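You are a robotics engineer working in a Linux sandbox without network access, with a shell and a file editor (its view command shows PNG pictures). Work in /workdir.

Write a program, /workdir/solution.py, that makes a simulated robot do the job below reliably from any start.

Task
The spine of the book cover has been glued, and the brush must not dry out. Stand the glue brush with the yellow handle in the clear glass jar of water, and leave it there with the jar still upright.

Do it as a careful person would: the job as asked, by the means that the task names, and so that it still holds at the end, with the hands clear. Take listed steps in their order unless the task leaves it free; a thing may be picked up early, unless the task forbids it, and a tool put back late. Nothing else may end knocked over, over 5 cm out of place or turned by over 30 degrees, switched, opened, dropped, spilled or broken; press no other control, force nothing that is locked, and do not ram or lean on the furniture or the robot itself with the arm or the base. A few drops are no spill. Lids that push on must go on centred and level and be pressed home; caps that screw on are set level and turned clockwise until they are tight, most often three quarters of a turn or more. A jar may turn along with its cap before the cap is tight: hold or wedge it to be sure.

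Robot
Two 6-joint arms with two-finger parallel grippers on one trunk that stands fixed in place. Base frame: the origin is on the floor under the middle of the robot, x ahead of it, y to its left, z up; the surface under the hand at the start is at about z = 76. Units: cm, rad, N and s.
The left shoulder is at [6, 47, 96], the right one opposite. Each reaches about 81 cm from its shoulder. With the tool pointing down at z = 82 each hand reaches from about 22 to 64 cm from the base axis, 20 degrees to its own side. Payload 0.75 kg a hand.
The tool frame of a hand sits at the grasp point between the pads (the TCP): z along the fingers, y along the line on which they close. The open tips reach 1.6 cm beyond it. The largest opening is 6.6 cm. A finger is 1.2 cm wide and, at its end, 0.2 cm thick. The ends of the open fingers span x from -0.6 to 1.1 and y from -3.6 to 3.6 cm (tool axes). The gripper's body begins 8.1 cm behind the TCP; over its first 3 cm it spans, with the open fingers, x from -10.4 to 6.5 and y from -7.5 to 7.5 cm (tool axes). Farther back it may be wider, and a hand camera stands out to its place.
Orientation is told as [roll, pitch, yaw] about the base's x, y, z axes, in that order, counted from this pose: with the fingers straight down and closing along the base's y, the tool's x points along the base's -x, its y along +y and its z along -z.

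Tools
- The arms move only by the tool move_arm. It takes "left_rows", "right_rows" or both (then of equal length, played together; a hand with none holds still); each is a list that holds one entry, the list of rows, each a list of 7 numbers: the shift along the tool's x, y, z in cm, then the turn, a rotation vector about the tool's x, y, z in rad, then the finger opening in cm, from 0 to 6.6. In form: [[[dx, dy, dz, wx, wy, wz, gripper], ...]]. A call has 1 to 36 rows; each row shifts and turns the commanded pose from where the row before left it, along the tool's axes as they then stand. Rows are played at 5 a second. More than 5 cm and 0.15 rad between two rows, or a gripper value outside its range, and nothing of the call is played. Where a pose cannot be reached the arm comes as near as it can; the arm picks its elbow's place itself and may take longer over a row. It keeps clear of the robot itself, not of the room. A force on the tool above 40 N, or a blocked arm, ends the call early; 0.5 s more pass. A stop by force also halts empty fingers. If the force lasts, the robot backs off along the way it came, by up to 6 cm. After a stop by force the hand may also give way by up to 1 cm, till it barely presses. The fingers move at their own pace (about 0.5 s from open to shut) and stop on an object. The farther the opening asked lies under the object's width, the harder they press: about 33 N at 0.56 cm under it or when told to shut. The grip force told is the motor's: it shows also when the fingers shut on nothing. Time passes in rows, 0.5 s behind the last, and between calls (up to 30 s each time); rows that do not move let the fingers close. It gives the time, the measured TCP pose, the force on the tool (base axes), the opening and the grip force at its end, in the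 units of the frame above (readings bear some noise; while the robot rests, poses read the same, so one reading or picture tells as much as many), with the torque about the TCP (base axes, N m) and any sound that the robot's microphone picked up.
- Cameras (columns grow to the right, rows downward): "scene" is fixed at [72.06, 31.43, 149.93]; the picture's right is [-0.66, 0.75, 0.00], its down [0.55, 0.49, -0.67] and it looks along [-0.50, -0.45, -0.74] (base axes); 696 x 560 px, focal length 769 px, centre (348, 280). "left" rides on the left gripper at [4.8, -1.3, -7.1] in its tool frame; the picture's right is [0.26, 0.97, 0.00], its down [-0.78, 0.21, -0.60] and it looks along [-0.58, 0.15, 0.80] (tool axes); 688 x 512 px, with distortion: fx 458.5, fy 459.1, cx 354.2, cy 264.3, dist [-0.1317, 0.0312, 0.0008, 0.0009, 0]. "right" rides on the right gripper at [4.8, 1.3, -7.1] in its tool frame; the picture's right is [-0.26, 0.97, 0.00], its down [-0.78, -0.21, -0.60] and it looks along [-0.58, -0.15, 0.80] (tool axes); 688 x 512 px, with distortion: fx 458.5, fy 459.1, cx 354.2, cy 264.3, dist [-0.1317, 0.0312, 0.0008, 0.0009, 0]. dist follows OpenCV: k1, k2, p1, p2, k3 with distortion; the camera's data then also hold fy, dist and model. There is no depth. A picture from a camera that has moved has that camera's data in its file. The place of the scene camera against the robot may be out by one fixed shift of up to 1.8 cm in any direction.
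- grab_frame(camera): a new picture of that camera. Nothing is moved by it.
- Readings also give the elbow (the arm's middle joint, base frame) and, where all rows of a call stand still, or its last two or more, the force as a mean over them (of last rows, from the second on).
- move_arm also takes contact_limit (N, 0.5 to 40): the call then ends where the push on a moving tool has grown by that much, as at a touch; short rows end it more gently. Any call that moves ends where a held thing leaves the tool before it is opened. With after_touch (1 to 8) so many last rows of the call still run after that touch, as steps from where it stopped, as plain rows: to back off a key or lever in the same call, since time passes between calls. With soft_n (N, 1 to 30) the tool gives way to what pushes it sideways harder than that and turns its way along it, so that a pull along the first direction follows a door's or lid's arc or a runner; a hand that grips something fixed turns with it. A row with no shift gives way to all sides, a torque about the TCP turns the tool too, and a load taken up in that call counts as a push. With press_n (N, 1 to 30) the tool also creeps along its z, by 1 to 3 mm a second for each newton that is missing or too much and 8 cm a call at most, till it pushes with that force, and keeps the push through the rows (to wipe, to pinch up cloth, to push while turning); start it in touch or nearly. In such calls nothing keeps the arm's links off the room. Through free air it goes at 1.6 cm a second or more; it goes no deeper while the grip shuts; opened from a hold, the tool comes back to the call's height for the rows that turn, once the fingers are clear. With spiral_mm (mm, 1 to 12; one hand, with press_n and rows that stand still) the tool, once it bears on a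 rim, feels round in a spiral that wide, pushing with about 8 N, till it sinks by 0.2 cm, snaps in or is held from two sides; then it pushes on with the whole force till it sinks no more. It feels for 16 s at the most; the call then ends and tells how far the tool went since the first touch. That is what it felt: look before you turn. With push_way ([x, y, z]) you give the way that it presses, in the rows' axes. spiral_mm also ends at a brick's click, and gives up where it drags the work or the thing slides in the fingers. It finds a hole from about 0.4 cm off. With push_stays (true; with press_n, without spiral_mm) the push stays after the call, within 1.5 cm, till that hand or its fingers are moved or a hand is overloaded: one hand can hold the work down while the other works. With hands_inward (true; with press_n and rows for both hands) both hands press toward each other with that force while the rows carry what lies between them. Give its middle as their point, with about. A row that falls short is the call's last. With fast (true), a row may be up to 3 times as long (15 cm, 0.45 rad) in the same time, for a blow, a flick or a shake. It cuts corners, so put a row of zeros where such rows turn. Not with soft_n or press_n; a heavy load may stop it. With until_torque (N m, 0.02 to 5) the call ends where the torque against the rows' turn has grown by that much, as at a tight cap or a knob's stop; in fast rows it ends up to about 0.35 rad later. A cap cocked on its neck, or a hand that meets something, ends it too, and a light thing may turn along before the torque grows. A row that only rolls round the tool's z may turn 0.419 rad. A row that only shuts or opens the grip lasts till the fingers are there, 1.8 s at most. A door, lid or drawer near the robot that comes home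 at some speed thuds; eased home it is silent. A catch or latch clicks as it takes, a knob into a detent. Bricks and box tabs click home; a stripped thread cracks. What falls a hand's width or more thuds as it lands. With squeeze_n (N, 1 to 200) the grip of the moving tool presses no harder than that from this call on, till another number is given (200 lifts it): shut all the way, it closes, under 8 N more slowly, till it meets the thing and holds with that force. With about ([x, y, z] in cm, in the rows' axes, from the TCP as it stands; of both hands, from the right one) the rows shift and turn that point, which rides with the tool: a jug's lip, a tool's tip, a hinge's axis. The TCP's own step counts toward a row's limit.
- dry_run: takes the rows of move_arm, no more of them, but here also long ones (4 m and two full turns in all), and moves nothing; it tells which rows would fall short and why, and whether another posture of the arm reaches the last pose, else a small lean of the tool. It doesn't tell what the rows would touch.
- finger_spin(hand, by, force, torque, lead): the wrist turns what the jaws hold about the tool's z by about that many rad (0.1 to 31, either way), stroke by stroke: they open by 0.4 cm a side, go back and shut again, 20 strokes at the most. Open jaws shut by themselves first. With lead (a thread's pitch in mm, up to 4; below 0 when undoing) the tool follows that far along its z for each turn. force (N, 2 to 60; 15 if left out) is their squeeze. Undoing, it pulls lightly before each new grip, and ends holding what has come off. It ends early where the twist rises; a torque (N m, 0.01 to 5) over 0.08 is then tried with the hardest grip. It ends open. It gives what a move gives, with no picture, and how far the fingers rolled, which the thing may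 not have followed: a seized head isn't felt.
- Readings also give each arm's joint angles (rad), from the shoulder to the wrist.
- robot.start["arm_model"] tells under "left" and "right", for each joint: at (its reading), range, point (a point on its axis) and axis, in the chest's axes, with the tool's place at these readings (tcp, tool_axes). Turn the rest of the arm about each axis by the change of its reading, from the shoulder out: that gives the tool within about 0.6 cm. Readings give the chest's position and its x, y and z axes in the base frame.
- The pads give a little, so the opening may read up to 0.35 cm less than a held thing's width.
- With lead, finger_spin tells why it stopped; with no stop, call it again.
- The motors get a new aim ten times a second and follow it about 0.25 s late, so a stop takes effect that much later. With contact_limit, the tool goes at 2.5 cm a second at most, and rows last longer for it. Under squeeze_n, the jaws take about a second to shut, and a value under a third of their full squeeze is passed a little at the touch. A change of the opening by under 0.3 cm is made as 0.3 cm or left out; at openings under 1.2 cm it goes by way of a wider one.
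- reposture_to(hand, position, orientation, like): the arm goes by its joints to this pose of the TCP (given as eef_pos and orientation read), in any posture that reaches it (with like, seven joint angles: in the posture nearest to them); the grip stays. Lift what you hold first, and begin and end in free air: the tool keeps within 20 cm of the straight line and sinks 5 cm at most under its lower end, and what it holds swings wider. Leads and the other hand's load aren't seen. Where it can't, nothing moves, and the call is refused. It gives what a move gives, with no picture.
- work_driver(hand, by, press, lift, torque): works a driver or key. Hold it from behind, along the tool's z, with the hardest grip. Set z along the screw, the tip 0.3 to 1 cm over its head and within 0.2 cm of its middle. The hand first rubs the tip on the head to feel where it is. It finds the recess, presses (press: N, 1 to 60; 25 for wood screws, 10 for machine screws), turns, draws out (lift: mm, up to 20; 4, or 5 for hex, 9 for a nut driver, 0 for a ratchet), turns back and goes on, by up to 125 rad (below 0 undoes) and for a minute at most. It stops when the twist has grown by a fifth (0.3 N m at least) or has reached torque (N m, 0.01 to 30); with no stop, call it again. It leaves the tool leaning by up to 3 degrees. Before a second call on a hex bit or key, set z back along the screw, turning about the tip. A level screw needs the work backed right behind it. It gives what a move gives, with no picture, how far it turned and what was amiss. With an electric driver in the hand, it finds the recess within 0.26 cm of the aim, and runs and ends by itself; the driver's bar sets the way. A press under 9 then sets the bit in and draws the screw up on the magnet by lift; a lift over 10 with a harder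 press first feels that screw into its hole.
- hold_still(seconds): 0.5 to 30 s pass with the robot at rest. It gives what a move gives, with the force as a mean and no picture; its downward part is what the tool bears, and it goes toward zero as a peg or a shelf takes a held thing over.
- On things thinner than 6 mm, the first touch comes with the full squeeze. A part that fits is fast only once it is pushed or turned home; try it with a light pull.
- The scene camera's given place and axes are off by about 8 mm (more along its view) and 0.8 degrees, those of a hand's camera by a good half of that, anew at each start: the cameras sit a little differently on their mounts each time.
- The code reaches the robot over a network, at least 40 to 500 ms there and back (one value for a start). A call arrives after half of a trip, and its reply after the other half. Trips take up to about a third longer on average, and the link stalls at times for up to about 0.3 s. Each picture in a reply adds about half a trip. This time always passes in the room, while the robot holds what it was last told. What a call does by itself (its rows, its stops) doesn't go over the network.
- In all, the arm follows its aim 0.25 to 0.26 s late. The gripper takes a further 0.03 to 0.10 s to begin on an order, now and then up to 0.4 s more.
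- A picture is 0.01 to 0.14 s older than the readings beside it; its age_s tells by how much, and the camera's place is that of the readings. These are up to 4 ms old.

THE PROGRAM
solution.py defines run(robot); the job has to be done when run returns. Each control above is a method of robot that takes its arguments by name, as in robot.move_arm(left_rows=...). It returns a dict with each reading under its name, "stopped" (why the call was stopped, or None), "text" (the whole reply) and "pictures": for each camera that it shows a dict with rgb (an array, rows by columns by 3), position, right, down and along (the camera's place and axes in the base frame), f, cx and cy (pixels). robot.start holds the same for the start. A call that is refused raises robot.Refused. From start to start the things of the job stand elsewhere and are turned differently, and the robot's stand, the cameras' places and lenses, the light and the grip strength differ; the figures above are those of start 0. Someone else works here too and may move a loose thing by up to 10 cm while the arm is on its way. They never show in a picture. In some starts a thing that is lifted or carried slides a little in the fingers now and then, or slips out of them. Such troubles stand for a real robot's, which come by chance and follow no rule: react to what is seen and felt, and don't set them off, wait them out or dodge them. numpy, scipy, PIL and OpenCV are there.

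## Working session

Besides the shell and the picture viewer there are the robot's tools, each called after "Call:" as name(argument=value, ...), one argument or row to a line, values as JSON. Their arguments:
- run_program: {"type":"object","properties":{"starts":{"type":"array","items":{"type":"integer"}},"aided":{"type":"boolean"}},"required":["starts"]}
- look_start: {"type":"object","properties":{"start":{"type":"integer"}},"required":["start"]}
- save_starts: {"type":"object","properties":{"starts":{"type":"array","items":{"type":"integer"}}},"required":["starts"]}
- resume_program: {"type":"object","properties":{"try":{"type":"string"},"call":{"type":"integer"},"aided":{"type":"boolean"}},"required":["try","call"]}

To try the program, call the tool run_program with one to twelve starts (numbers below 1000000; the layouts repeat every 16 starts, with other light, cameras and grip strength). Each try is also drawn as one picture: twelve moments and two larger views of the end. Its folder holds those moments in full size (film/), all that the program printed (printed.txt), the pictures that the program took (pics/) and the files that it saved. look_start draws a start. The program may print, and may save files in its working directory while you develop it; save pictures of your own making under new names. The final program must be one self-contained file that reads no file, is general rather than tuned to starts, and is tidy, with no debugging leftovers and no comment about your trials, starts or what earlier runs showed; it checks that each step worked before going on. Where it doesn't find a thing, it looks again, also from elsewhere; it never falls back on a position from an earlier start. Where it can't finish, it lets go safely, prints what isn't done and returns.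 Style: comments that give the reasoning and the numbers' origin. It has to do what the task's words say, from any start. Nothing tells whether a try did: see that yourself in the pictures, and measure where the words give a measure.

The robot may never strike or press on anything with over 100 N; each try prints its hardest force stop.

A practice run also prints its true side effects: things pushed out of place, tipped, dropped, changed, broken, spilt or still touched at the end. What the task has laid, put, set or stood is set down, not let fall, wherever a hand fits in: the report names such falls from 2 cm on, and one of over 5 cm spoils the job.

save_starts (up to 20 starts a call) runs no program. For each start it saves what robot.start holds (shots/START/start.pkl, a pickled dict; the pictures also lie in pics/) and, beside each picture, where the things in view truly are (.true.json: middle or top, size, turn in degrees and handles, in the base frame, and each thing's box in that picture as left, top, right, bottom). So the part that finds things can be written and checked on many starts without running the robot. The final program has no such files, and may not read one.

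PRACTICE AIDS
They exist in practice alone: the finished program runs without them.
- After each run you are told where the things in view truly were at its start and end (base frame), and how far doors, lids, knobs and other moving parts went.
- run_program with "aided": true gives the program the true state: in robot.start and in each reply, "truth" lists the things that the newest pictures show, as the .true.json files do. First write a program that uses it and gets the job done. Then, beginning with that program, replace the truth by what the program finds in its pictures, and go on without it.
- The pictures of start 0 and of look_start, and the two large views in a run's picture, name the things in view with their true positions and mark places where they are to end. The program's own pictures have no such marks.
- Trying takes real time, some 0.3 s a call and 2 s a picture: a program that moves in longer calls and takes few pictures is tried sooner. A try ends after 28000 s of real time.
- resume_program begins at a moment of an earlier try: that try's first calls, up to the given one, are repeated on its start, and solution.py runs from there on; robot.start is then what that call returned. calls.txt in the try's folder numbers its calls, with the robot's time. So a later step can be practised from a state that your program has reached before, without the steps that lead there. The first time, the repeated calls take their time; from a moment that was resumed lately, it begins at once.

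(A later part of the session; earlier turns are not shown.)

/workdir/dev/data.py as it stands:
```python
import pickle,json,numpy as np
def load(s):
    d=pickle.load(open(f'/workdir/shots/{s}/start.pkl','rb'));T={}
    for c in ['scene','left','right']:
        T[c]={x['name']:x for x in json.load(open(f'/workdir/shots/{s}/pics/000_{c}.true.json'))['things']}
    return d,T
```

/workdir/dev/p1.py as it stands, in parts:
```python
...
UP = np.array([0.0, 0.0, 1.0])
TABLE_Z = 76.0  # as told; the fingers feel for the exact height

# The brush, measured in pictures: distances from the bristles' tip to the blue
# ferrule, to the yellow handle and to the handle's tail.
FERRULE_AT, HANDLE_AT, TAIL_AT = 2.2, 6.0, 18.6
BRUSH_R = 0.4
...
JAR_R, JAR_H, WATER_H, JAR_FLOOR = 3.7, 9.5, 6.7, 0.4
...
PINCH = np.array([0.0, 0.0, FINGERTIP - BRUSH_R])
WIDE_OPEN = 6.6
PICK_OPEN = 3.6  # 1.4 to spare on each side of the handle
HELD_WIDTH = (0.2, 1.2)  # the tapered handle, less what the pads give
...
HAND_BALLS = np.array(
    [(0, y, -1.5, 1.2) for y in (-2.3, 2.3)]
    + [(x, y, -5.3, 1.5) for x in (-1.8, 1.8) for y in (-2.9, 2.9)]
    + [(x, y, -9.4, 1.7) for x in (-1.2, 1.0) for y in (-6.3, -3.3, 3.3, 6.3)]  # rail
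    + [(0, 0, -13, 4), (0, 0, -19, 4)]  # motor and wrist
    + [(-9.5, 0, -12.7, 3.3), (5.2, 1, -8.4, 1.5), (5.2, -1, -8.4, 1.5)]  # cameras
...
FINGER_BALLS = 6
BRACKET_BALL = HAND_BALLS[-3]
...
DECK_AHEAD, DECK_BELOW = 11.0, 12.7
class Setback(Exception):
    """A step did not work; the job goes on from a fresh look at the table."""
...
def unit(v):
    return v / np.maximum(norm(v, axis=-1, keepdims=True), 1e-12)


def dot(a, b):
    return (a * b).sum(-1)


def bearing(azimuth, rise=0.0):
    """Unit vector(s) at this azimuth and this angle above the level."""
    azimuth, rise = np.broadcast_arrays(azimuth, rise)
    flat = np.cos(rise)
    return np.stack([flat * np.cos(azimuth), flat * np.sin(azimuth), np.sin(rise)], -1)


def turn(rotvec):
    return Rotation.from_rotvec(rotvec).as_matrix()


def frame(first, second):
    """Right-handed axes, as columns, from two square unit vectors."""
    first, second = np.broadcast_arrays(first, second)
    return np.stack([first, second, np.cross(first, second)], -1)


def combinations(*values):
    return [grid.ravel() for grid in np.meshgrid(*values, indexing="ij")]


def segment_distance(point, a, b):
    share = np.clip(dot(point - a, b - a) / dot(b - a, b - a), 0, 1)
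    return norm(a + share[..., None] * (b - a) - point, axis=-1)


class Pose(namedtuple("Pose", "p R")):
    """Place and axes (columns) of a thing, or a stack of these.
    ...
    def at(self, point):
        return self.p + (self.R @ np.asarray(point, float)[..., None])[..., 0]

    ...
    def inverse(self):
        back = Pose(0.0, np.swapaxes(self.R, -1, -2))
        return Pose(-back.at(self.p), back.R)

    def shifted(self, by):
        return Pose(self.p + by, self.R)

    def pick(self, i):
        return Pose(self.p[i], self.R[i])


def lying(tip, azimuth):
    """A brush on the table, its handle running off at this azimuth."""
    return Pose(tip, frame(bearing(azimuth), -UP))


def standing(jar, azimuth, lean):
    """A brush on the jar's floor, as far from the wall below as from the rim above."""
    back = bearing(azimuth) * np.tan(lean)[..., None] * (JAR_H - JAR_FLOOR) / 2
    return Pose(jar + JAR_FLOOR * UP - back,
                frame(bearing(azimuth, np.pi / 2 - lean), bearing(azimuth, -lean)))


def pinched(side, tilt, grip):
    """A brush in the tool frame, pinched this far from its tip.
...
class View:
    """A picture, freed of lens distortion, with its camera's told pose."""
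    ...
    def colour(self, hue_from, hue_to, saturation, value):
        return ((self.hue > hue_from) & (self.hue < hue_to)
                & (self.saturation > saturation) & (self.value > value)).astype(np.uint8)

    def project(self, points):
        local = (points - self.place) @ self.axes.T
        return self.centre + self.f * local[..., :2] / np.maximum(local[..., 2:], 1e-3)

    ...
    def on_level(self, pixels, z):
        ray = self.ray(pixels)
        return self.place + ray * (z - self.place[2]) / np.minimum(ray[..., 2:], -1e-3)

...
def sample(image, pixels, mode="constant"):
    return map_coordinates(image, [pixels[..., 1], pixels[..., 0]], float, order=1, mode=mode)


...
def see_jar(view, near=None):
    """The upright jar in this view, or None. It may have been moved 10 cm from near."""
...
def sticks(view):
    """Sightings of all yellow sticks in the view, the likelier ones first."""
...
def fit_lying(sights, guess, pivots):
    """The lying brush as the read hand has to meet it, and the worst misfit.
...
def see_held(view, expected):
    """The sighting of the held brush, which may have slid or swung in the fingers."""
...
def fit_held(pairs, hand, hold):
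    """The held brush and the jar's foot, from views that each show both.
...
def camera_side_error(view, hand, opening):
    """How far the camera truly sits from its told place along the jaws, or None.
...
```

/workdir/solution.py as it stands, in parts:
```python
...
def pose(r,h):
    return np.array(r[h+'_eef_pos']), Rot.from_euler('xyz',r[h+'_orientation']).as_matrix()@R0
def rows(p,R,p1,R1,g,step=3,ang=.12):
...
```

```bash
cd /workdir; cat > dev/p2.py <<'E'

# -------------------------------------------------------------------- arms

class Arm:
    """One arm: its kinematics, its readings and its moves."""

    DOWN = np.diag([-1.0, 1.0, -1.0])  # the tool's axes at orientation [0, 0, 0]

    def __init__(self, robot, name, readings):
        self.robot, self.name, self.readings = robot, name, readings
        model = robot.start["arm_model"][name]
        shoulder, elbow, wrist = (np.array(model["point"][i]) for i in (1, 3, 5))
        self.shoulder = readings["chest position"] + shoulder @ np.array(readings["chest axes"])
        self.side = np.sign(self.shoulder[1])
        self.upper, self.fore = norm(elbow - shoulder), norm(wrist - elbow)
        self.hand_length = norm(model["tcp"] - wrist)
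        # The upper arm is cranked: its line leans further than its joint reads.
        crank = np.arccos((elbow - shoulder)[2] / self.upper) - model["at"][1]
        self.lean_limit = model["range"][1][1] + crank
        self.roll_limit, self.bend_limit = model["range"][6][1], model["range"][5][1]
        self.aim, self.opening = self.pose, WIDE_OPEN  # as last commanded
        self.hold = None  # the brush in the tool frame, while it is held
        self.camera_error = 0.0

    @property
    def pose(self):
        spin = Rotation.from_euler("xyz", self.readings[self.name + "_orientation"])
        return Pose(np.array(self.readings[self.name + "_eef_pos"]), spin.as_matrix() @ self.DOWN)

    @property
    def width(self):
        return self.readings[self.name + "_width"]

    def wrist(self, pose):
        return pose.p - self.hand_length * pose.R[..., 2]

    def elbow(self, joints):
        return self.shoulder + self.upper * bearing(joints[..., 0], np.pi / 2 - joints[..., 1])

    def joints(self, pose):
        """Swing, lean, elbow, forearm roll, wrist bend and tool roll; elbow up, wrist down."""
        out = self.wrist(pose) - self.shoulder
        span = np.clip(norm(out, axis=-1), 5, self.upper + self.fore - 1e-3)
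        swing = np.arctan2(out[..., 1], out[..., 0])
        lean = np.arccos(unit(out)[..., 2]) - np.arccos(
            (self.upper ** 2 + span ** 2 - self.fore ** 2) / (2 * self.upper * span))
        elbow = np.arccos((span ** 2 - self.upper ** 2 - self.fore ** 2) / (2 * self.upper * self.fore))
        fore, across = bearing(swing, np.pi / 2 - lean - elbow), bearing(swing + np.pi / 2)
        y, z = pose.R[..., 1], pose.R[..., 2]
        hinge = unit(np.cross(fore, z))
        return np.stack([swing, lean, elbow,
                         np.arctan2(dot(z, across), dot(z, np.cross(across, fore))),
                         np.arccos(np.clip(dot(z, fore), -1, 1)),
                         np.arctan2(dot(np.cross(hinge, y), z), dot(hinge, y))], -1)

    def pose_of(self, joints):
        swing, lean, elbow = joints[:, :3].T
        fore = Rotation.from_euler("ZY", np.c_[swing, lean + elbow]).as_matrix()
        axes = fore @ Rotation.from_euler("ZYZ", joints[:, 3:]).as_matrix()
        return Pose(self.elbow(joints) + self.fore * fore[..., 2] + self.hand_length * axes[..., 2], axes)

    def ease(self, pose):
        """Room for corrections at this pose: 0 at a limit, 1 with some 3 cm or 15 degrees."""
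        joints, wrist = self.joints(pose), self.wrist(pose)
        _, lean, _, fore_roll, bend, roll = np.moveaxis(joints, -1, 0)
        out = wrist - self.shoulder
        bracket = segment_distance(pose.at(BRACKET_BALL[:3]), wrist, self.elbow(joints))
        return np.min([(self.upper + self.fore - 0.6 - norm(out, axis=-1)) / 3,
                       (norm(out[..., :2], axis=-1) - 18) / 3,  # clear of its own base
                       (self.lean_limit - lean) / 0.2,
                       (self.roll_limit - np.maximum(abs(fore_roll), abs(roll))) / 0.25,
                       (bend - 0.25) / 0.25,  # a straight wrist makes both rolls race
                       (self.bend_limit - bend) / 0.25,
                       (bracket - BRACKET_BALL[3] - 2) / 2], 0)

    def within_reach(self, pose):
        """The pose, drawn toward the shoulder as far as need be."""
        out = self.wrist(pose) - self.shoulder
        room = np.sqrt(max((self.upper + self.fore - 1.5) ** 2 - out[2] ** 2, 0))
        return pose.shifted(-unit(out * [1, 1, 0]) * max(norm(out[:2]) - room, 0))

    def balls(self, pose):
        """Centres and radii of balls that cover the hand and the forearm."""
        hand = pose.p[..., None, :] + HAND_BALLS[:, :3] @ np.swapaxes(pose.R, -1, -2)
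        fore = np.linspace(self.wrist(pose), self.elbow(self.joints(pose)), 6, axis=-2)
        return np.concatenate([hand, fore], -2), np.r_[HAND_BALLS[:, 3], np.full(6, 3.5)]

    def clearance(self, pose, jar, clutter, hold=None):
        """Least gap to the jar, the deck and things up to clutter high on the table."""
        centres, radii = self.balls(pose)
        above = (centres[..., 2] - radii)[..., FINGER_BALLS:].min(-1) - TABLE_Z - clutter
        if hold is not None:
            brush = np.linspace((pose * hold).p, (pose * hold).along(TAIL_AT), 8, axis=-2)
            centres, radii = np.concatenate([centres, brush], -2), np.r_[radii, np.full(8, 1.0)]
            above = np.minimum(above, brush[..., 2].min(-1) - TABLE_Z - clutter)
        gaps = [above]
        blocks = [(centres[..., 0] - self.shoulder[0] - DECK_AHEAD, self.shoulder[2] - DECK_BELOW)]
        if jar is not None:
            blocks.append((norm((centres - jar)[..., :2], axis=-1) - JAR_R, TABLE_Z + JAR_H))
        for beside, top in blocks:
            gap = np.hypot(np.maximum(beside, 0), np.maximum(centres[..., 2] - top, 0))
            gaps.append((gap - radii).min(-1))
        return np.min(gaps, 0)

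    def play(self, poses, **options):
        """Command these poses, one to a row, and check that all went well."""
        for first in range(0, len(poses), 36):
            rows = []
            for pose in poses[first:first + 36]:
                step, self.aim = self.aim.inverse() * pose, pose
                rows.append([*step.p, *Rotation.from_matrix(step.R).as_rotvec(), self.opening])
            reply = self.robot.move_arm(**{self.name + "_rows": [np.array(rows).tolist()]}, **options)
            self.readings.update(reply)
            # Friction leaves the tool up to 2 cm off its aim; more means it was held up.
            held_up = (reply["stopped"] or "out of reach" in reply["text"]
                       or norm(self.aim.p - self.pose.p) > 3.5)
            missed = norm(self.aim.p - self.pose.p)
            if held_up:
                self.aim = self.pose
            self.check_hold()
            if reply["stopped"] or missed > 3.5:
                raise Setback(f"the {self.name} arm was held up: {reply['stopped'] or 'out of reach'}")

    def check_hold(self):
        if self.hold is not None and self.width < HELD_WIDTH[0]:
            self.hold = None
            raise Setback("the brush slipped out of the fingers")

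    def line(self, target, step=2.0, **options):
        """Move the aim straight to the target, by step cm a row."""
        start = self.aim
        spin = Rotation.from_matrix(target.R @ start.R.T).as_rotvec()
        count = int(max(norm(target.p - start.p) / step, norm(spin) / 0.08)) + 1
        self.play([Pose(start.p + k * (target.p - start.p), turn(k * spin) @ start.R)
                   for k in np.arange(1, count + 1) / count], **options)

    def nudge(self, target, step=1.0, **options):
        """Like line, but allowing for as much lag as the soft joints have now."""
        now = self.pose
        self.line(Pose(self.aim.p + target.p - now.p, target.R @ now.R.T @ self.aim.R), step, **options)

    def travel(self, target, jar):
        """Go far, by the joints, which keeps within their limits; arch over what is in the way."""
        start, end = self.joints(self.aim), self.joints(self.within_reach(target))

        def path(arch, count):
            share = (1 - np.cos(np.linspace(0, np.pi, count + 1))) / 2  # gentle at both ends
            joints = start + share[:, None] * (end - start)
            joints[:, 1] -= arch * np.sin(np.pi * share)
            return self.pose_of(joints)

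        for arch in np.arange(0, 0.55, 0.05):
            # The jar may be moved meanwhile, so keep above its height everywhere.
            gaps = self.clearance(path(arch, 30), jar, JAR_H, self.hold)
            if gaps.min() > min(gaps[0], gaps[-1], 3) - 0.3:
                break
        for count in range(3, 200):
            poses = path(arch, count)
            spins = Rotation.from_matrix(poses.R[1:] @ np.swapaxes(poses.R[:-1], 1, 2))
            if norm(np.diff(poses.p, axis=0), axis=1).max() < 4 and spins.magnitude().max() < 0.14:
                break
        self.play([poses.pick(i) for i in range(1, count + 1)])

    def fingers(self, opening, rows=3):
        self.opening = opening
        self.play([self.aim] * rows)

    def touch_table(self):
        """Sink until the fingertips rest on the table.

        Friction swamps the force reading, but the read height stalls at once.
        The arm presses with about 18 N per cm, so two idle steps are 9 N.
        """
        step, idle = 0.25, 0
        while idle < 2:
            height = self.pose.p[2]
            if height < TABLE_Z - 1.5:
                raise Setback("the fingers did not meet the table")
            self.line(self.aim.shifted(-step * UP), step / 1.5)
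            idle = idle + 1 if height - self.pose.p[2] < 0.35 * step else 0
        # Take the load off so that the fingers can slide; friction keeps the arm down.
        self.line(self.aim.shifted(2.5 * step * UP))

    def sighting_pose(self, view, spot, azimuth, rise, distance):
        """The pose, jaws level, from which the hand's camera looks at this spot."""
        mount = view
        sight = -bearing(azimuth, rise)
        axes = frame(sight, unit(np.cross(sight, bearing(azimuth - np.pi / 2))))
        axes = axes @ frame(mount.R[:, 2], unit(np.cross(mount.R[:, 2], [0, 1, 0]))).T
        return Pose(spot - np.asarray(distance)[..., None] * sight - axes @ mount.p, axes)


# ---------------------------------------------------------------- planning
# Merits run from 0 (barely possible) to 1 (room for every usual error).

FLAT_CLUTTER, TALL_CLUTTER = 1.2, 4.5  # an eraser by the brush, a glue pot by the jar
ENTRY_GAP = 2.0  # of the bristles over the rim while they are lined up
SHORTEST_GRIP = 11.5  # from the tip: keeps the fingers 2 cm above the rim


def pick_merit(arm, brush, hold, jar):
    """Of taking up, or laying down, the lying brush with this hold."""
    hand = brush * hold.inverse()
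    return np.minimum(np.min([arm.ease(hand), arm.ease(hand.shifted(5 * UP)),
                              arm.clearance(hand, jar, FLAT_CLUTTER) / 3], 0), 1)


def over_mouth(brush, jar, gap):
    return Pose(np.broadcast_to(jar + (JAR_H + gap) * UP, brush.p.shape), brush.R)


def stand_merit(arm, brush, hold, jar):
    """Of standing the brush in the jar like this."""
    hand, entry = brush * hold.inverse(), over_mouth(brush, jar, ENTRY_GAP) * hold.inverse()
    return np.minimum(np.min([arm.ease(hand), arm.ease(entry),
                              arm.clearance(hand, jar, TALL_CLUTTER) / 2], 0), 1)


def plan_stand(arm, hold, jar, coming_from=None):
    """The merit, azimuth and lean of the best way to stand the brush in the jar.

    Left alone it leans on the rim by 25 to 35 degrees. Let go at 20 degrees it
    hardly falls, yet it has 1.2 cm to spare at the wall and the rim.
    """
    azimuth, lean = np.radians(combinations(np.arange(0, 360, 10), [20, 10, 0, -15]))
    brush = standing(jar, azimuth, lean)
    merit = stand_merit(arm, brush, hold, jar) * (1 - 0.6 * (lean.max() - lean))
    rank = merit
    if coming_from is not None:  # of equals, take the one with the least turning
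        way = arm.joints(brush * hold.inverse()) - arm.joints(coming_from)
        rank = merit / (1 + 0.05 * abs(way).max(1))
    best = rank.argmax()
    return merit[best], azimuth[best], lean[best]


class Planner:
    """Chooses the arm and the hold, given where the jar stands."""

    def __init__(self, arms, jar):
        self.arms, self.jar = arms, jar
        side, tilt, self.grip = combinations(
            [-1, 1], np.radians(np.arange(-30, 41, 10)), [6.5, 9.5, 13, 14.5, 16.5])
        self.holds = pinched(side, tilt, self.grip)
        # Upright fingers get most pad on to the handle, which is thin near its tail.
        self.firmness = 1 - 0.3 * tilt ** 2 - 0.08 * np.maximum(self.grip - 13, 0)
        self.standing = {
            arm: np.array([plan_stand(arm, self.holds.pick(i), jar)[0] if SHORTEST_GRIP < grip < 15
                           else -1 for i, grip in enumerate(self.grip)]) for arm in arms}

    def best(self, brush, to_jar):
        """Merit, arm and hold for picking up the brush, and for standing it if to_jar."""
        options = []
        for arm in self.arms:
            merit = pick_merit(arm, brush, self.holds, self.jar)
            if to_jar:
                merit = np.minimum(merit, self.standing[arm])
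            merit = merit * self.firmness
            options.append((merit.max(), arm, self.holds.pick(merit.argmax())))
        return max(options, key=lambda option: option[0])

    def handier_place(self, arm, former, views):
        """Where on bare wood this arm should lay the brush for a hold that serves the jar."""
        x, y, azimuth = combinations(np.arange(-15, 16, 5), np.arange(-30, 31, 5),
                                     np.radians(np.arange(0, 360, 30)))
        shift = np.c_[x, y, 0 * x]
        places = lying(former.along(TAIL_AT / 2) + shift - TAIL_AT / 2 * bearing(azimuth), azimuth)
        # The patch reaches 3 cm beyond the brush, for the fingers and the cameras' errors.
        along, beside = combinations(np.arange(-3, TAIL_AT + 3), np.arange(-3, 4))
        patches = places.p[:, None] + np.c_[along, 0 * along, beside] @ np.swapaxes(places.R, 1, 2)
        bare = np.max([sample(view.wood | view.colour(42, 80, 0.35, 40), view.project(patches)).mean(1)
                       for view in views], 0)
        merit = pick_merit(arm, places, arm.hold, self.jar)
        free = (bare > 0.94) & (norm(patches - self.jar, axis=-1).min(1) > JAR_R + 2) & (merit > 0.3)
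        ranked = [(min(merit[i], self.best(places.pick(i), True)[0], 0.8)
                   + 3 * (bare[i] - 1) - 0.005 * norm(shift[i]), i) for i in np.flatnonzero(free)]
        return places.pick(max(ranked)[1]) if ranked else former


# --------------------------------------------------------------------- job

class Job:
    def __init__(self, robot):
        self.robot = robot
        readings = dict(robot.start)
        self.arms = [Arm(robot, name, readings) for name in ("left", "right")]
        self.views = [View(*item) for item in robot.start["pictures"].items()]
        self.mounts = {}
        for arm in self.arms:
            view = View(arm.name, robot.start["pictures"][arm.name])
            self.mounts[arm] = arm.pose.inverse() * Pose(view.place, view.axes.T)
        self.jar = None  # its foot
        self.brush = None  # where it last lay

    def other(self, arm):
        return self.arms[arm is self.arms[0]]

    def look(self, camera):
        return View(camera, self.robot.grab_frame(camera=camera)["pictures"][camera])

    def lookout(self, arm, x, y):
        """Look down on this spot from 38 cm, which shows about 60 by 40 cm of table."""
        spot = np.array([x, arm.side * y, TABLE_Z])
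        arm.opening = WIDE_OPEN
        arm.travel(arm.sighting_pose(self.mounts[arm], spot, np.pi, np.radians(70), 38), self.jar)

    def stand_aside(self, arm):
        self.lookout(arm, 44, 52)

    def locate(self):
        """Update jar and brush from self.views; tell whether both were there."""
        jars = [jar for jar in map(see_jar, self.views) if jar]
        if jars:
            surest = max(jars, key=lambda jar: jar.score).foot
            feet = [jar.foot for jar in jars if norm(jar.foot - surest) < 7]
            self.jar = np.mean(feet, 0) * [1, 1, 0] + TABLE_Z * UP
        for view in sorted(self.views, key=lambda view: view.on_hand):
            for brush in filter(None, map(as_lying, sticks(view))):
                if self.jar is None or norm((brush.along(HANDLE_AT) - self.jar)[:2]) > JAR_R:
                    self.brush = brush
                    return bool(jars)
        return False

    def survey(self):
        """Find the jar and the lying brush. Moving the hands also clears the scene's view."""
        if self.locate():
            return
        for x, y in ((42, 14), (42, 42), (58, 16), (34, 26), (56, 48)):
            # The hand that is farther out goes first, to make room for the other.
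            for arm in sorted(self.arms, key=lambda arm: arm.side * arm.pose.p[1]):
                self.lookout(arm, x, y)
            self.views = [self.look(camera) for camera in ("scene", "left", "right")]
            if self.locate():
                return
        raise Setback("the lying brush and the upright jar were not both found")

    def sight_lying(self, arm, expected):
        """The sighting in the hand's camera that lies nearest the expected brush."""
        view = self.look(arm.name)
        error = camera_side_error(view, arm.pose, arm.width)
        if error is not None:
            arm.camera_error = error
        view.place = view.place + arm.camera_error * arm.pose.R[:, 1]
        options = []
        for sight in sticks(view):
            if HANDLE_AT not in sight.marks and (
                    np.diff(view.on_level(sight.ends, TABLE_Z), axis=0) @ expected.R[:, 0] < 0):
                sight = sight._replace(ends=sight.ends[::-1], marks={})
            ends = view.on_level(sight.ends, TABLE_Z + BRUSH_R)
            off = segment_distance(ends, expected.p, expected.along(TAIL_AT)).min()
            if off < 12 and norm(ends[1] - ends[0]) > 2 and 0.3 < sight.width / view.scale(ends.mean(0)) < 1.5:
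                options.append((off - 5 * len(sight.marks) + 0.5 * len(options), sight))
        if not options:
            raise Setback("the brush is no longer under the hand")
        return min(options, key=lambda option: option[0])[1]

    def pick_up(self, arm, hold):
        """Come down on the brush by sight, feel the table, pinch and lift."""
        self.stand_aside(self.other(arm))
        arm.opening = PICK_OPEN
        hover = (self.brush * hold.inverse()).shifted(14 * UP)
        # For the first look, stand off along the brush so that its handle shows
        # in the upper half of the picture, which the fingers leave free.
        camera = hover * self.mounts[arm]
        ray = camera.R @ [0, -0.2, 1]
        seen = camera.p + ray * (TABLE_Z - camera.p[2]) / ray[2]
        way = self.brush.R[:, 0]
        arm.travel(hover.shifted(np.clip((self.brush.along(11) - seen) @ way, -8, 8) * way), self.jar)

        sights, pivots = [], []
        for height in (8, 4, 1.6, 0, None):
            sights.append(self.sight_lying(arm, self.brush))
            pivots.append(arm.pose.at(PINCH))
            brush, misfit = fit_lying(sights, self.brush, pivots)
            if misfit > 6:
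                raise Setback("the brush has moved")
            self.brush = brush
            if pick_merit(arm, brush, hold, self.jar) < 0.05:
                raise Setback("the brush cannot be taken as planned")
            if height:
                arm.nudge((brush * hold.inverse()).shifted(height * UP), 1.5)
            elif height == 0:
                arm.touch_table()
        along, _, beside = self.brush.inverse().at(arm.pose.at(PINCH))
        if abs(beside) > PICK_OPEN / 2 - BRUSH_R:
            raise Setback("the handle is not between the fingers")
        arm.fingers(0.0, 5)
        if not HELD_WIDTH[0] < arm.width < HELD_WIDTH[1]:
            raise Setback("the fingers did not close on the handle")
        arm.hold = Pose(PINCH - along * hold.R[:, 0], hold.R)
        arm.line(arm.aim.shifted(5 * UP), 1.0)
        arm.line(arm.within_reach(arm.aim.shifted(9 * UP)))

    def lay_down(self, arm, place):
        """Set the held brush on the table and withdraw."""
        self.stand_aside(self.other(arm))
        hand = place * arm.hold.inverse()
        hand = hand.shifted((TABLE_Z + BRUSH_R - hand.at(PINCH)[2]) * UP)
        arm.travel(hand.shifted(14 * UP), self.jar)
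        arm.line(hand.shifted(5 * UP))
        arm.nudge(hand.shifted(1.6 * UP))
        arm.touch_table()
        arm.hold, self.brush = None, place
        arm.fingers(PICK_OPEN)
        self.rise(arm)

    def rise(self, arm):
        """Lift the hand, and what it holds, straight up to above the jar's rim."""
        lowest = arm.pose.p[2] if arm.hold is None else min(arm.pose.p[2], (arm.pose * arm.hold).p[2])
        lift = TABLE_Z + JAR_H + 5 - lowest
        if lift > 1:
            arm.line(arm.within_reach(arm.pose.shifted(lift * UP)))

    def posts(self, worker, used):
        """The best pose from which the free hand can watch the jar, and its azimuth.

        It should be close, clear of the worker, not blocked by it, and at a
        good angle to the azimuths that are used already.
        """
        arm, spot = self.other(worker), self.jar + (JAR_H + 1.5) * UP
        azimuth, rise, distance = combinations(
            np.radians(np.arange(0, 360, 10)), np.radians([32, 42]), [32, 40, 50, 62])
        poses = arm.sighting_pose(self.mounts[arm], spot, azimuth, rise, distance)
        own, own_radii = arm.balls(poses)
        centres, radii = worker.balls(worker.pose)
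        lowered = centres - JAR_H * UP  # where the worker goes next
        gap = (segment_distance(own[:, :, None], centres, lowered) - radii - own_radii[:, None]).min((1, 2))
        cameras = poses.at(self.mounts[arm].p)
        free = np.min([(segment_distance(centres, cameras[:, None], self.jar + z * UP) - radii).min(1)
                       for z in (0, JAR_H, JAR_H + 8)], 0)
        merit = np.min([arm.ease(poses) * 2, arm.clearance(poses, self.jar, JAR_H) / 3,
                        (gap - 5) / 4, free / 3, np.ones_like(gap)], 0)
        merit = merit * 32 / distance * (0.7 + 0.3 * np.sin(rise))
        # From the front, the rim would show against the floor instead of the wood.
        merit = merit * (1 - 0.5 * np.maximum(np.cos(azimuth), 0))
        for taken in used:
            merit = merit * np.minimum(abs(np.sin(azimuth - taken)) / 0.7 + 0.05, 1)
        merit = merit / (1 + 0.05 * abs(arm.joints(poses) - arm.joints(arm.aim)).max(1))
        best = merit.argmax()
        if merit[best] <= 0:
            raise Setback("the free hand finds no place to watch from")
        return poses.pick(best)

    def watch(self, worker, see, posted):
        """Pairs of jar and brush sightings, from two directions if that can be had.

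        The scene camera gives one unless an arm is in its way; the free hand
        goes to up to three places, starting where it is if it is posted.
        """
        arm, pairs, tried = self.other(worker), [], []

        def azimuth_of(view):
            return np.arctan2(*(view.place - self.jar)[1::-1])

        for turn_no, camera in enumerate(["scene"] + 3 * [arm.name]):
            if turn_no > 1 or (turn_no == 1 and not posted):
                arm.opening = WIDE_OPEN
                arm.travel(self.posts(worker, tried), self.jar)
            view = self.look(camera)
            jar = see_jar(view, self.jar)
            sight = jar and see(jar)
            if sight:
                pairs.append((jar, sight))
            if sight or view.on_hand:
                tried.append(azimuth_of(view))
            good = np.array([azimuth_of(jar.view) for jar, _ in pairs])
            if len(good) > 1 and abs(np.sin(good - good[:, None])).max() > 0.45:
                break
        return pairs

    def line_up(self, arm):
        """Bring the bristles over the middle of the mouth; returns the azimuth and lean."""
        plan, gap, posted = None, 5.0, False  # at first, room for a brush that has slid
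        for _ in range(10):
            if plan is None or stand_merit(arm, standing(self.jar, *plan), arm.hold, self.jar) < 0.15:
                merit, *plan = plan_stand(arm, arm.hold, self.jar, arm.aim)
                if merit < 0.15:
                    return None
                self.stand_aside(self.other(arm))
                posted = False
                arm.travel(over_mouth(standing(self.jar, *plan), self.jar, gap) * arm.hold.inverse(), self.jar)
            else:
                arm.nudge(over_mouth(standing(self.jar, *plan), self.jar, ENTRY_GAP) * arm.hold.inverse())
            pairs = self.watch(arm, lambda jar: see_held(jar.view, arm.pose * arm.hold), posted)
            posted = True
            arm.fingers(0.0, 1)  # a fresh reading, which also tells of a slip
            if not pairs:
                raise Setback("the held brush and the jar do not show together")
            brush, jar, misfit = fit_held(pairs, arm.pose, arm.hold)
            if misfit > 2:  # the views disagree: something moved between them
                continue
            arm.hold, self.jar = arm.pose.inverse() * brush, jar
            wanted = standing(jar, *plan)
            if (norm((brush.p - jar)[:2]) < 1.0 and brush.p[2] < jar[2] + JAR_H + ENTRY_GAP + 1.5
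                    and brush.R[:, 0] @ wanted.R[:, 0] > np.cos(0.07)
                    and stand_merit(arm, wanted, arm.hold, jar) >= 0.15):
                return plan
        raise Setback("the brush could not be lined up with the jar")

    def stand_in_jar(self, arm, plan):
        """Lower the brush to the jar's floor, let go and draw the fingers back off it."""
        brush = standing(self.jar, *plan)
        hand = brush * arm.hold.inverse()
        arm.nudge(over_mouth(brush, self.jar, -1.0) * arm.hold.inverse(), 0.8)
        # Each leg makes up for the lag of the one before.
        for height in (1.2, 0.15):
            arm.nudge(hand.shifted(height * UP), 0.8 if height > 1 else 0.3)
        arm.hold = None
        arm.fingers(PICK_OPEN, 5)
        arm.line(arm.within_reach(arm.aim.shifted(-6 * brush.R[:, 1] + 3 * UP)), 1.0)
        arm.line(arm.within_reach(arm.aim.shifted(-4 * brush.R[:, 1] + 10 * UP)))

    def stands_in_jar(self, worker):
        """Whether the jar is upright with the handle rising out of its mouth."""
        pairs = self.watch(worker, see_standing, True)
        return len(pairs) > 1

    def attempt(self):
        """One go from a look at the table onward; True once the job is done."""
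        self.survey()
        planner = Planner(self.arms, self.jar)
        merit, arm, hold = planner.best(self.brush, to_jar=True)
        direct = merit > 0.3
        if not direct:
            merit, arm, hold = planner.best(self.brush, to_jar=False)
            if merit <= 0.05:
                raise Setback("neither hand can get at the brush")
        self.pick_up(arm, hold)
        plan = self.line_up(arm) if direct else None
        if plan is None:
            self.rise(arm)
            self.lay_down(arm, Planner(self.arms, self.jar).handier_place(arm, self.brush, self.views))
            return False
        self.stand_in_jar(arm, plan)
        self.stand_aside(arm)
        return self.stands_in_jar(arm)

    def recover(self):
        """Leave both hands empty and high, with the brush set down if it was held."""
        for arm in self.arms:
            if arm.hold is None:
                arm.fingers(max(arm.opening, PICK_OPEN))
            self.rise(arm)
            if arm.hold is not None:
                self.lay_down(arm, self.brush)


def see_standing(jar):
    """The sighting of a handle that rises out of this jar's mouth, or None."""
    view = jar.view
    mouth = jar.foot + JAR_H * jar.axis
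    scale = view.scale(mouth)
    # Where the tail can be: the bristles anywhere from mid-floor to the far wall.
    azimuth, back = combinations(np.radians(np.arange(0, 360, 5)), np.arange(-3, 3.1, 0.5))
    tips = jar.foot + JAR_FLOOR * jar.axis - back[:, None] * bearing(azimuth)
    rests = mouth + (JAR_R - 2 * BRUSH_R) * bearing(azimuth)
    tails = view.project(tips + TAIL_AT * unit(rests - tips))
    for sight in sticks(view):
        if 0.35 < sight.width / scale < 1.6:
            for lower, tail in (sight.ends, sight.ends[::-1]):
                off = np.maximum(norm(tails - tail, axis=1), segment_distance(view.project(rests), lower, tail))
                if off.min() < 1.2 * scale:
                    return sight
    return None


def run(robot):
    job = Job(robot)
    troubled = False
    for _ in range(10):
        try:
            if troubled:
                job.recover()
            troubled = False
            if job.attempt():
                print("Done: the brush stands in the upright jar.")
                return
        except (Setback, robot.Refused) as setback:
            print(f"Setback: {setback}.")
            troubled = True
        job.views = []
    print("Not done: the brush does not stand in the jar.")
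E
cat > dev/dbg.py <<'E'


# ======== debug harness
import pickle as _pk, traceback as _tb
_run=run
def run(robot):
    np.set_printoptions(precision=2,suppress=True,linewidth=200)
    S={'truth':robot.start.get('truth'),'n':0};out=open('dbg.txt','w')
    def log(*a): print(*a,file=out,flush=True)
    def tr(name):
        for t in S['truth'] or []:
            if t['name']==name: return t
    def trs():
        b,j=tr('glue brush'),tr('water jar')
        return (f"B{b['centre']} y{b.get('yaw')} t{b.get('tilt')} z{b.get('foot_top_z')}" if b else '')+(f" J{j['centre']} t{j.get('tilt')}" if j else '')
    class P:
        Refused=robot.Refused;start=robot.start
        def __getattr__(s,n):
            def f(**k):
                r=getattr(robot,n)(**k);S['n']+=1;S['truth']=r.get('truth')
                if n=='move_arm':
                    h='left' if 'left_rows' in k else 'right';a=[x for x in S['job'].arms if x.name==h][0]
                    log(f"  {S['n']} t{r['t']} {h[0]} n{len(k[h+'_rows'][0])}",r[h+'_eef_pos'],'lag',np.array(r[h+'_eef_pos'])-a.aim.p,'F',r[h+'_contact_force'],'w',r[h+'_width'],r['stopped'] or '',[f'{q}:{v}' for q,v in r.items() if 'reach' in q or 'sound' in q or 'hear' in q] or '',trs())
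                elif n=='grab_frame': log(f"  {S['n']} pic",k['camera'],trs())
                return r
            return f
    g=globals()
    def wrap(o,n,fmt,pre=False):
        f=g[n] if o is None else getattr(o,n)
        def w(*a,**k):
            if pre: log(n,fmt(a,None))
            r=f(*a,**k)
            if not pre: log(n,fmt(a,r))
            return r
        g.__setitem__(n,w) if o is None else setattr(o,n,w)
    def bs(b): return f"c{b.along(9.3)} tip{b.p} yaw{np.degrees(np.arctan2(-b.R[1,0],-b.R[0,0])):.0f} el{np.degrees(np.arcsin(b.R[2,0])):.0f}"
    def hs(h): return f"side{-np.sign(h.R[0,0]):.0f} tilt{np.degrees(np.arcsin(-h.R[2,0])):.0f} sw{np.degrees(np.arcsin(h.R[1,0])):.0f} grip{(PINCH-h.p)@h.R[:,0]:.1f}"
    wrap(Job,'__init__',lambda a,r:S.__setitem__('job',a[0]),True)
    wrap(Job,'survey',lambda a,r:f"jar{a[0].jar} {bs(a[0].brush) if a[0].brush else None}")
    wrap(Job,'pick_up',lambda a,r:f"{a[1].name} {hs(a[2])} merit {pick_merit(a[1],a[0].brush,a[2],a[0].jar):.2f} stand {np.array(plan_stand(a[1],a[2],a[0].jar))*[1,57.3,57.3]}",True)
    wrap(Job,'lay_down',lambda a,r:bs(a[2]),True)
    wrap(Job,'stand_in_jar',lambda a,r:np.degrees(a[2]),True)
    wrap(None,'camera_side_error',lambda a,r:r and round(r,2))
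    wrap(None,'fit_lying',lambda a,r:f"{bs(r[0])} misfit {r[1]:.1f} marks {list(a[0][-1].marks)}")
    wrap(None,'fit_held',lambda a,r:f"n{len(a[0])} {bs(r[0])} jar{r[1]} rel{r[0].along(9.3)-r[1]} misfit {r[2]:.2f} {hs(a[1].inverse()*r[0])}"+(f" ERR{r[0].along(9.3)-r[1]-(np.array(tr('glue brush')['centre'])-[*tr('water jar')['centre'][:2],76])}" if tr('glue brush') and tr('water jar') else ''))
    wrap(None,'see_jar',lambda a,r:r and f"{r.foot} {r.score:.2f}")
    wrap(None,'see_held',lambda a,r:r and list(r.marks))
    wrap(None,'see_standing',lambda a,r:bool(r))
    _p=print
    def pr(*a,**k):
        _p(*a,**k)
        if not k: log('>>>',*a)
    g['print']=pr
    _run(P())
E
cat > dev/build.sh <<'E'
cd /workdir; cat dev/p1.py dev/p2.py > dev/sol.py; cat dev/sol.py dev/dbg.py > solution.py
E
sh dev/build.sh; cat > dev/t2.py <<'E'
from sol import *
from data import load
import time
np.set_printoptions(precision=2,suppress=True,linewidth=200)
def hs(h): return f"side{-np.sign(h.R[0,0]):.0f} tilt{np.degrees(np.arcsin(-h.R[2,0])):.0f} grip{(PINCH-h.p)@h.R[:,0]:.1f}"
class R: pass
for s in range(16):
    d,T=load(s);r=R();r.start=d;j=Job(r);t0=time.time()
    if s==0:
        for a in j.arms: q=a.joints(a.pose);P=a.pose_of(q[None]);print(q,P.p-a.pose.p,abs(P.R-a.pose.R).max(),a.lean_limit,a.upper,a.fore,a.hand_length)
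    b=T['scene']['glue brush'];jar=np.r_[T['scene']['water jar']['centre'][:2],76];az=np.radians(b['yaw'])+np.pi
    br=lying(np.array(b['centre'])-9.3*bearing(az),az)
    pl=Planner(j.arms,jar);m,a,h=pl.best(br,True)
    print(s,round(m,2),a.name,hs(h),np.array(plan_stand(a,h,jar))*[1,57.3,57.3],round(time.time()-t0,2))
E
python3 dev/t2.py
```

```text
[-1.05  0.45  0.93  0.    1.78 -1.05] [[ 0. -0. -0.]] 1.973247953923618e-16 1.4177604438690208 30.581767444018013 29.99864163591412 19.97174754496962
[ 0.89  0.43  1.14 -0.    1.59  0.89] [[ 0.  0. -0.]] 3.3306690738754696e-16 1.4176185438125373 30.586966178423122 29.99842162514555 19.971594828656027
0 0.9 right side1 tilt0 grip13.0 [ 0.9 30.  10. ] 0.08
1 1.0 left side1 tilt0 grip13.0 [ 1.  0. 20.] 0.1
2 1.0 right side1 tilt0 grip13.0 [ 1. 10. 20.] 0.1
3 0.9 right side1 tilt0 grip13.0 [ 0.9 40.  10. ] 0.1
4 1.0 right side1 tilt0 grip13.0 [ 1. 10. 20.] 0.1
5 0.91 right side1 tilt0 grip13.0 [ 0.91 80.01 20.  ] 0.1
6 0.79 right side1 tilt0 grip13.0 [ 0.79 40.    0.  ] 0.1
7 0.61 right side1 tilt-10 grip13.0 [ 0.62 40.   20.  ] 0.1
8 1.0 right side1 tilt0 grip13.0 [ 1.  0. 20.] 0.1
9 0.88 left side-1 tilt30 grip13.0 [ 1.  0. 20.] 0.1
10 1.0 right side1 tilt0 grip13.0 [ 1. 20. 20.] 0.09
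11 0.5 left side1 tilt-20 grip14.5 [  0.59 280.02  20.  ] 0.07
12 1.0 right side1 tilt0 grip13.0 [ 1. 10. 20.] 0.08
13 1.0 right side1 tilt0 grip13.0 [ 1. 30. 20.] 0.09
14 1.0 left side1 tilt0 grip13.0 [ 1.  0. 20.] 0.07
15 0.87 left side1 tilt-10 grip14.5 [ 1.  0. 20.] 0.08
```

```bash
cd /workdir; sh dev/build.sh; wc -l dev/p1.py dev/p2.py solution.py; python3 -m py_compile solution.py && echo ok; ls runs
```

```text
   484 dev/p1.py
   581 dev/p2.py
  1119 solution.py
  2184 total
ok
002_start0
003_start0
007_start2
```

Call:
run_program(
  starts=[0],
  aided=true,
)

```text
start 0: the program ran to its end; ended at 66 s after 41 calls; force stops 0; side effects: none; picture: runs/008_start0/film.png
truly, at the start (base frame, cm): glue brush middle [38.4, -13.3, 76.4], turned -157.0 degrees; water jar middle [43.3, 13.0, 80.8], turned 11.0 degrees; eraser middle [58.0, -9.0, 76.6], turned -65.0 degrees; grey board middle [59.5, -25.5, 76.1], turned -4.0 degrees; pencil middle [63.5, -7.5, 76.4], turned -96.0 degrees
truly, at the end (base frame, cm): glue brush middle [45.0, 14.3, 84.2], turned -147.0 degrees; water jar middle [43.3, 13.0, 80.8], turned 11.0 degrees; glue pot middle [60.5, 28.5, 78.3], turned -90.0 degrees; ruler middle [58.0, -66.0, 76.1], turned -88.0 degrees; bone folder middle [60.5, 10.2, 76.3], turned -78.0 degrees; foil sheet middle [72.4, 26.4, 76.1], its own corners [[67.6, 34.0, 76.1], [67.3, 19.0, 76.0], [77.3, 18.9, 76.0], [77.6, 33.8, 76.1]], 100% lying open
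truly, parts that move: cover spine turns from 90 (shut) to 0 (open) degrees: -0 at the start, -0 to -0 on the way, -0 at the end; front board turns from 90 (shut) to 0 (open) degrees: 0 at the start, 0 to 0 on the way, 0 at the end
Done: the brush stands in the upright jar.
```

```bash
cd /workdir; cut -c1-210 runs/008_start0/dbg.txt | sed 's/ J\[43.3, 13.0, 80.8\] t0//'
```

```text
__init__ None
see_jar [42.34 13.27 76.57] 0.76
see_jar None
see_jar [43.33 12.59 77.13] 0.85
survey jar[42.84 12.93 76.  ] c[ 36.75 -13.38  76.4 ] tip[ 28.14 -16.9   76.4 ] yaw-158 el0
pick_up right side1 tilt0 sw0 grip13.0 merit 1.00 stand [ 0.9 30.  10. ]
  1 t5.8 l n19 [33.88, 52.01, 102.78] lag [ 0.15  0.07 -0.68] F [14.4, 2.1, 5.7] w 6.59   B[38.4, -13.3, 76.4] y-157.0 t0 z[76.0, 76.8]
  2 t7.5 r n5 [33.37, -14.49, 92.16] lag [-0.02  0.27  0.56] F [1.4, 3.1, 6.9] w 3.59   B[38.4, -13.3, 76.4] y-157.0 t0 z[76.0, 76.8]
  3 pic right B[38.4, -13.3, 76.4] y-157.0 t0 z[76.0, 76.8]
camera_side_error -0.0
fit_lying c[ 38.03 -13.07  76.36] tip[ 29.43 -16.62  76.36] yaw-158 el0 misfit 0.2 marks [6.0, 18.6]
  4 t10.2 r n8 [41.26, -11.77, 85.26] lag [-0.2   0.16  0.26] F [-15.6, -14.7, -0.9] w 3.59   B[38.4, -13.3, 76.4] y-157.0 t0 z[76.0, 76.8]
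  5 pic right B[38.4, -13.3, 76.4] y-157.0 t0 z[76.0, 76.8]
camera_side_error 0.0
fit_lying c[ 38.26 -13.3   76.46] tip[ 29.66 -16.85  76.46] yaw-158 el0 misfit 0.5 marks [18.6]
  6 t11.8 r n3 [41.99, -11.59, 82.29] lag [0.11 0.45 0.89] F [4.2, 5.4, 5.3] w 3.59   B[38.4, -13.3, 76.4] y-157.0 t0 z[76.0, 76.8]
  7 pic right B[38.4, -13.3, 76.4] y-157.0 t0 z[76.0, 76.8]
camera_side_error 0.0
fit_lying c[ 38.31 -13.35  76.5 ] tip[ 29.72 -16.9   76.5 ] yaw-158 el0 misfit 0.5 marks [18.6]
  8 t13.5 r n3 [41.84, -11.86, 79.26] lag [0.22 0.53 0.85] F [4.0, 4.4, 5.2] w 3.59   B[38.4, -13.3, 76.4] y-157.0 t0 z[76.0, 76.8]
  9 pic right B[38.4, -13.3, 76.4] y-157.0 t0 z[76.0, 76.8]
camera_side_error 0.01
fit_lying c[ 38.31 -13.35  76.53] tip[ 29.71 -16.91  76.53] yaw-158 el0 misfit 0.6 marks [18.6]
  10 t14.9 r n2 [41.79, -11.95, 78.95] lag [0.17 0.44 0.79] F [3.9, 4.2, 5.2] w 3.59   B[38.4, -13.3, 76.4] y-157.0 t0 z[76.0, 76.8]
  11 t16.0 r n2 [41.8, -11.96, 78.68] lag [0.18 0.43 0.77] F [4.0, 4.6, 6.0] w 3.59   B[38.4, -13.3, 76.4] y-157.0 t0 z[76.0, 76.8]
  12 t17.1 r n2 [41.8, -11.97, 78.44] lag [0.18 0.42 0.78] F [3.7, 5.1, 4.5] w 3.59   B[38.4, -13.3, 76.4] y-157.0 t0 z[76.0, 76.8]
  13 t18.3 r n2 [41.79, -11.94, 78.24] lag [0.17 0.45 0.83] F [4.3, 4.4, 5.5] w 3.59   B[38.4, -13.3, 76.4] y-157.0 t0 z[76.0, 76.8]
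  14 t19.4 r n2 [41.74, -12.0, 77.93] lag [0.12 0.39 0.77] F [2.3, 3.4, 4.4] w 3.59   B[38.4, -13.3, 76.4] y-157.0 t0 z[76.0, 76.8]
  15 t20.5 r n2 [41.73, -12.03, 77.79] lag [0.11 0.36 0.88] F [0.1, 1.8, 7.8] w 3.59   B[38.4, -13.3, 76.4] y-157.0 t0 z[76.0, 76.8]
  16 t21.6 r n2 [41.74, -12.02, 77.79] lag [0.12 0.37 1.13] F [-0.9, 0.4, 11.7] w 3.59   B[38.4, -13.3, 76.4] y-157.0 t0 z[76.0, 76.8]
  17 t22.7 r n2 [41.74, -12.01, 77.78] lag [0.12 0.38 1.37] F [-1.6, -1.9, 15.8] w 3.56   B[38.4, -13.3, 76.4] y-157.0 t0 z[76.0, 76.8]
  18 t23.6 r n1 [41.74, -12.01, 77.78] lag [0.12 0.38 0.74] F [-2.0, -2.4, 9.1] w 3.56   B[38.4, -13.3, 76.4] y-157.0 t0 z[76.0, 76.8]
  19 pic right B[38.4, -13.3, 76.4] y-157.0 t0 z[76.0, 76.8]
camera_side_error -0.03
fit_lying c[ 38.29 -13.37  76.58] tip[ 29.69 -16.93  76.58] yaw-158 el0 misfit 0.6 marks [18.6]
  20 t25.9 r n5 [41.68, -11.87, 77.77] lag [0.06 0.52 0.73] F [-0.8, -0.5, 7.3] w 0.7   B[38.3, -13.2, 76.4] y-157.0 t0 z[76.0, 76.8]
  21 t27.8 r n6 [41.01, -12.63, 80.41] lag [-0.61 -0.24 -1.63] F [-3.7, -2.4, -9.4] w 0.7   B[37.6, -14.0, 79.2] y-157.0 t3 z[78.4, 80.0]
  22 t29.5 r n5 [41.22, -12.51, 89.2] lag [-0.4  -0.12 -1.84] F [-2.4, -2.1, -8.2] w 0.7   B[37.8, -13.9, 88.0] y-157.0 t3 z[87.2, 88.8]
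  23 t30.8 l n3 [33.73, 52.06, 102.84] lag [ 0.    0.12 -0.62] F [3.7, 0.0, -1.4] w 6.59   B[37.9, -13.8, 88.1] y-157.0 t3 z[87.3, 88.9]
  24 t35.3 r n19 [43.86, 13.32, 103.74] lag [ 0.09 -0.15  0.21] F [-6.6, -15.5, 1.7] w 0.7   B[43.8, 14.2, 99.9] y-143.0 t81 z[90.6, 109.1]
  25 pic scene B[43.8, 14.2, 99.9] y-142.0 t81 z[90.6, 109.2]
see_jar [42.32 13.35 76.6 ] 0.77
see_held [6.0, 2.2]
  26 t39.5 l n15 [36.85, 29.59, 102.27] lag [ 0.05  0.23 -0.13] F [2.4, -0.2, 3.0] w 6.59   B[43.7, 14.3, 99.9] y-142.0 t81 z[90.6, 109.2]
  27 pic left B[43.7, 14.3, 99.9] y-142.0 t81 z[90.6, 109.2]
see_jar [43.42 13.09 77.23] 0.75
see_held [6.0, 2.2]
  28 t41.0 r n1 [43.78, 13.41, 103.76] lag [ 0.01 -0.06  0.23] F [-3.2, -9.7, 1.4] w 0.7   B[43.7, 14.3, 99.9] y-142.0 t81 z[90.6, 109.2]
fit_held n2 c[43.97 13.85 99.53] tip[42.78 12.89 90.36] yaw-141 el81 jar[43.46 12.55 76.  ] rel[ 0.5   1.3  23.53] misfit 0.31 side1 tilt1 sw1 grip13.4 ERR[ 0.1   0.   -0.37]
  29 t42.5 r n4 [44.56, 13.1, 101.65] lag [-0.21  0.19  1.  ] F [1.5, 5.4, 3.9] w 0.7   B[44.4, 14.1, 97.8] y-157.0 t81 z[88.5, 107.0]
  30 pic scene B[44.4, 14.1, 97.7] y-156.0 t81 z[88.5, 107.0]
see_jar [42.36 13.39 76.82] 0.75
see_held [6.0, 2.2]
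  31 pic left B[44.4, 14.1, 97.7] y-156.0 t81 z[88.4, 107.0]
see_jar [43.41 13.08 77.23] 0.72
see_held [6.0, 2.2]
  32 t44.5 r n1 [44.57, 13.07, 101.49] lag [-0.2   0.16  0.84] F [0.4, 4.8, 4.9] w 0.7   B[44.4, 14.1, 97.6] y-156.0 t81 z[88.3, 106.9]
fit_held n2 c[44.66 13.66 97.32] tip[43.24 12.97 88.15] yaw-154 el80 jar[43.51 12.43 76.  ] rel[ 1.15  1.23 21.32] misfit 0.32 side1 tilt0 sw1 grip13.3 ERR[ 0.05  0.13 -0.28]
stand_in_jar [30. 10.]
  33 t46.2 r n5 [44.83, 12.92, 97.94] lag [-0.18  0.38  0.94] F [2.5, 5.6, 4.4] w 0.7   B[44.6, 13.9, 94.0] y-151.0 t81 z[84.8, 103.3]
  34 t48.7 r n9 [44.51, 12.08, 90.93] lag [0.21 0.17 0.93] F [2.5, 4.3, 4.4] w 0.7   B[44.3, 13.1, 87.0] y-152.0 t80 z[77.7, 96.2]
  35 t50.4 r n4 [44.17, 11.97, 89.52] lag [ 0.26 -0.16  0.56] F [-6.0, -16.7, 8.0] w 0.7   B[43.9, 13.0, 85.6] y-148.0 t80 z[76.3, 94.8]
  36 t52.8 r n5 [44.17, 11.96, 89.5] lag [ 0.26 -0.17  0.54] F [0.5, 1.0, -1.1] w 3.62   B[45.0, 14.3, 84.2] y-147.0 t56 z[76.2, 92.1]
  37 t55.0 r n8 [38.89, 9.31, 91.31] lag [ 0.1   0.14 -1.69] F [9.2, 18.6, -8.1] w 3.62   B[45.0, 14.3, 84.2] y-147.0 t56 z[76.2, 92.1]
  38 t57.0 r n6 [35.59, 7.65, 102.25] lag [ 0.21  0.44 -1.45] F [6.2, 17.3, -4.6] w 3.62   B[45.0, 14.3, 84.2] y-147.0 t56 z[76.2, 92.1]
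  39 t64.7 r n35 [34.2, -51.93, 103.05] lag [ 0.23  0.   -0.49] F [15.4, -3.0, 2.0] w 6.59   B[45.0, 14.3, 84.2] y-147.0 t56 z[76.2, 92.1]
  40 pic scene B[45.0, 14.3, 84.2] y-147.0 t56 z[76.2, 92.1]
see_jar [42.27 13.23 76.53] 0.66
see_standing True
  41 pic left B[45.0, 14.3, 84.2] y-147.0 t56 z[76.2, 92.1]
see_jar [43.44 12.97 77.27] 0.71
see_standing True
>>> Done: the brush stands in the upright jar.
```

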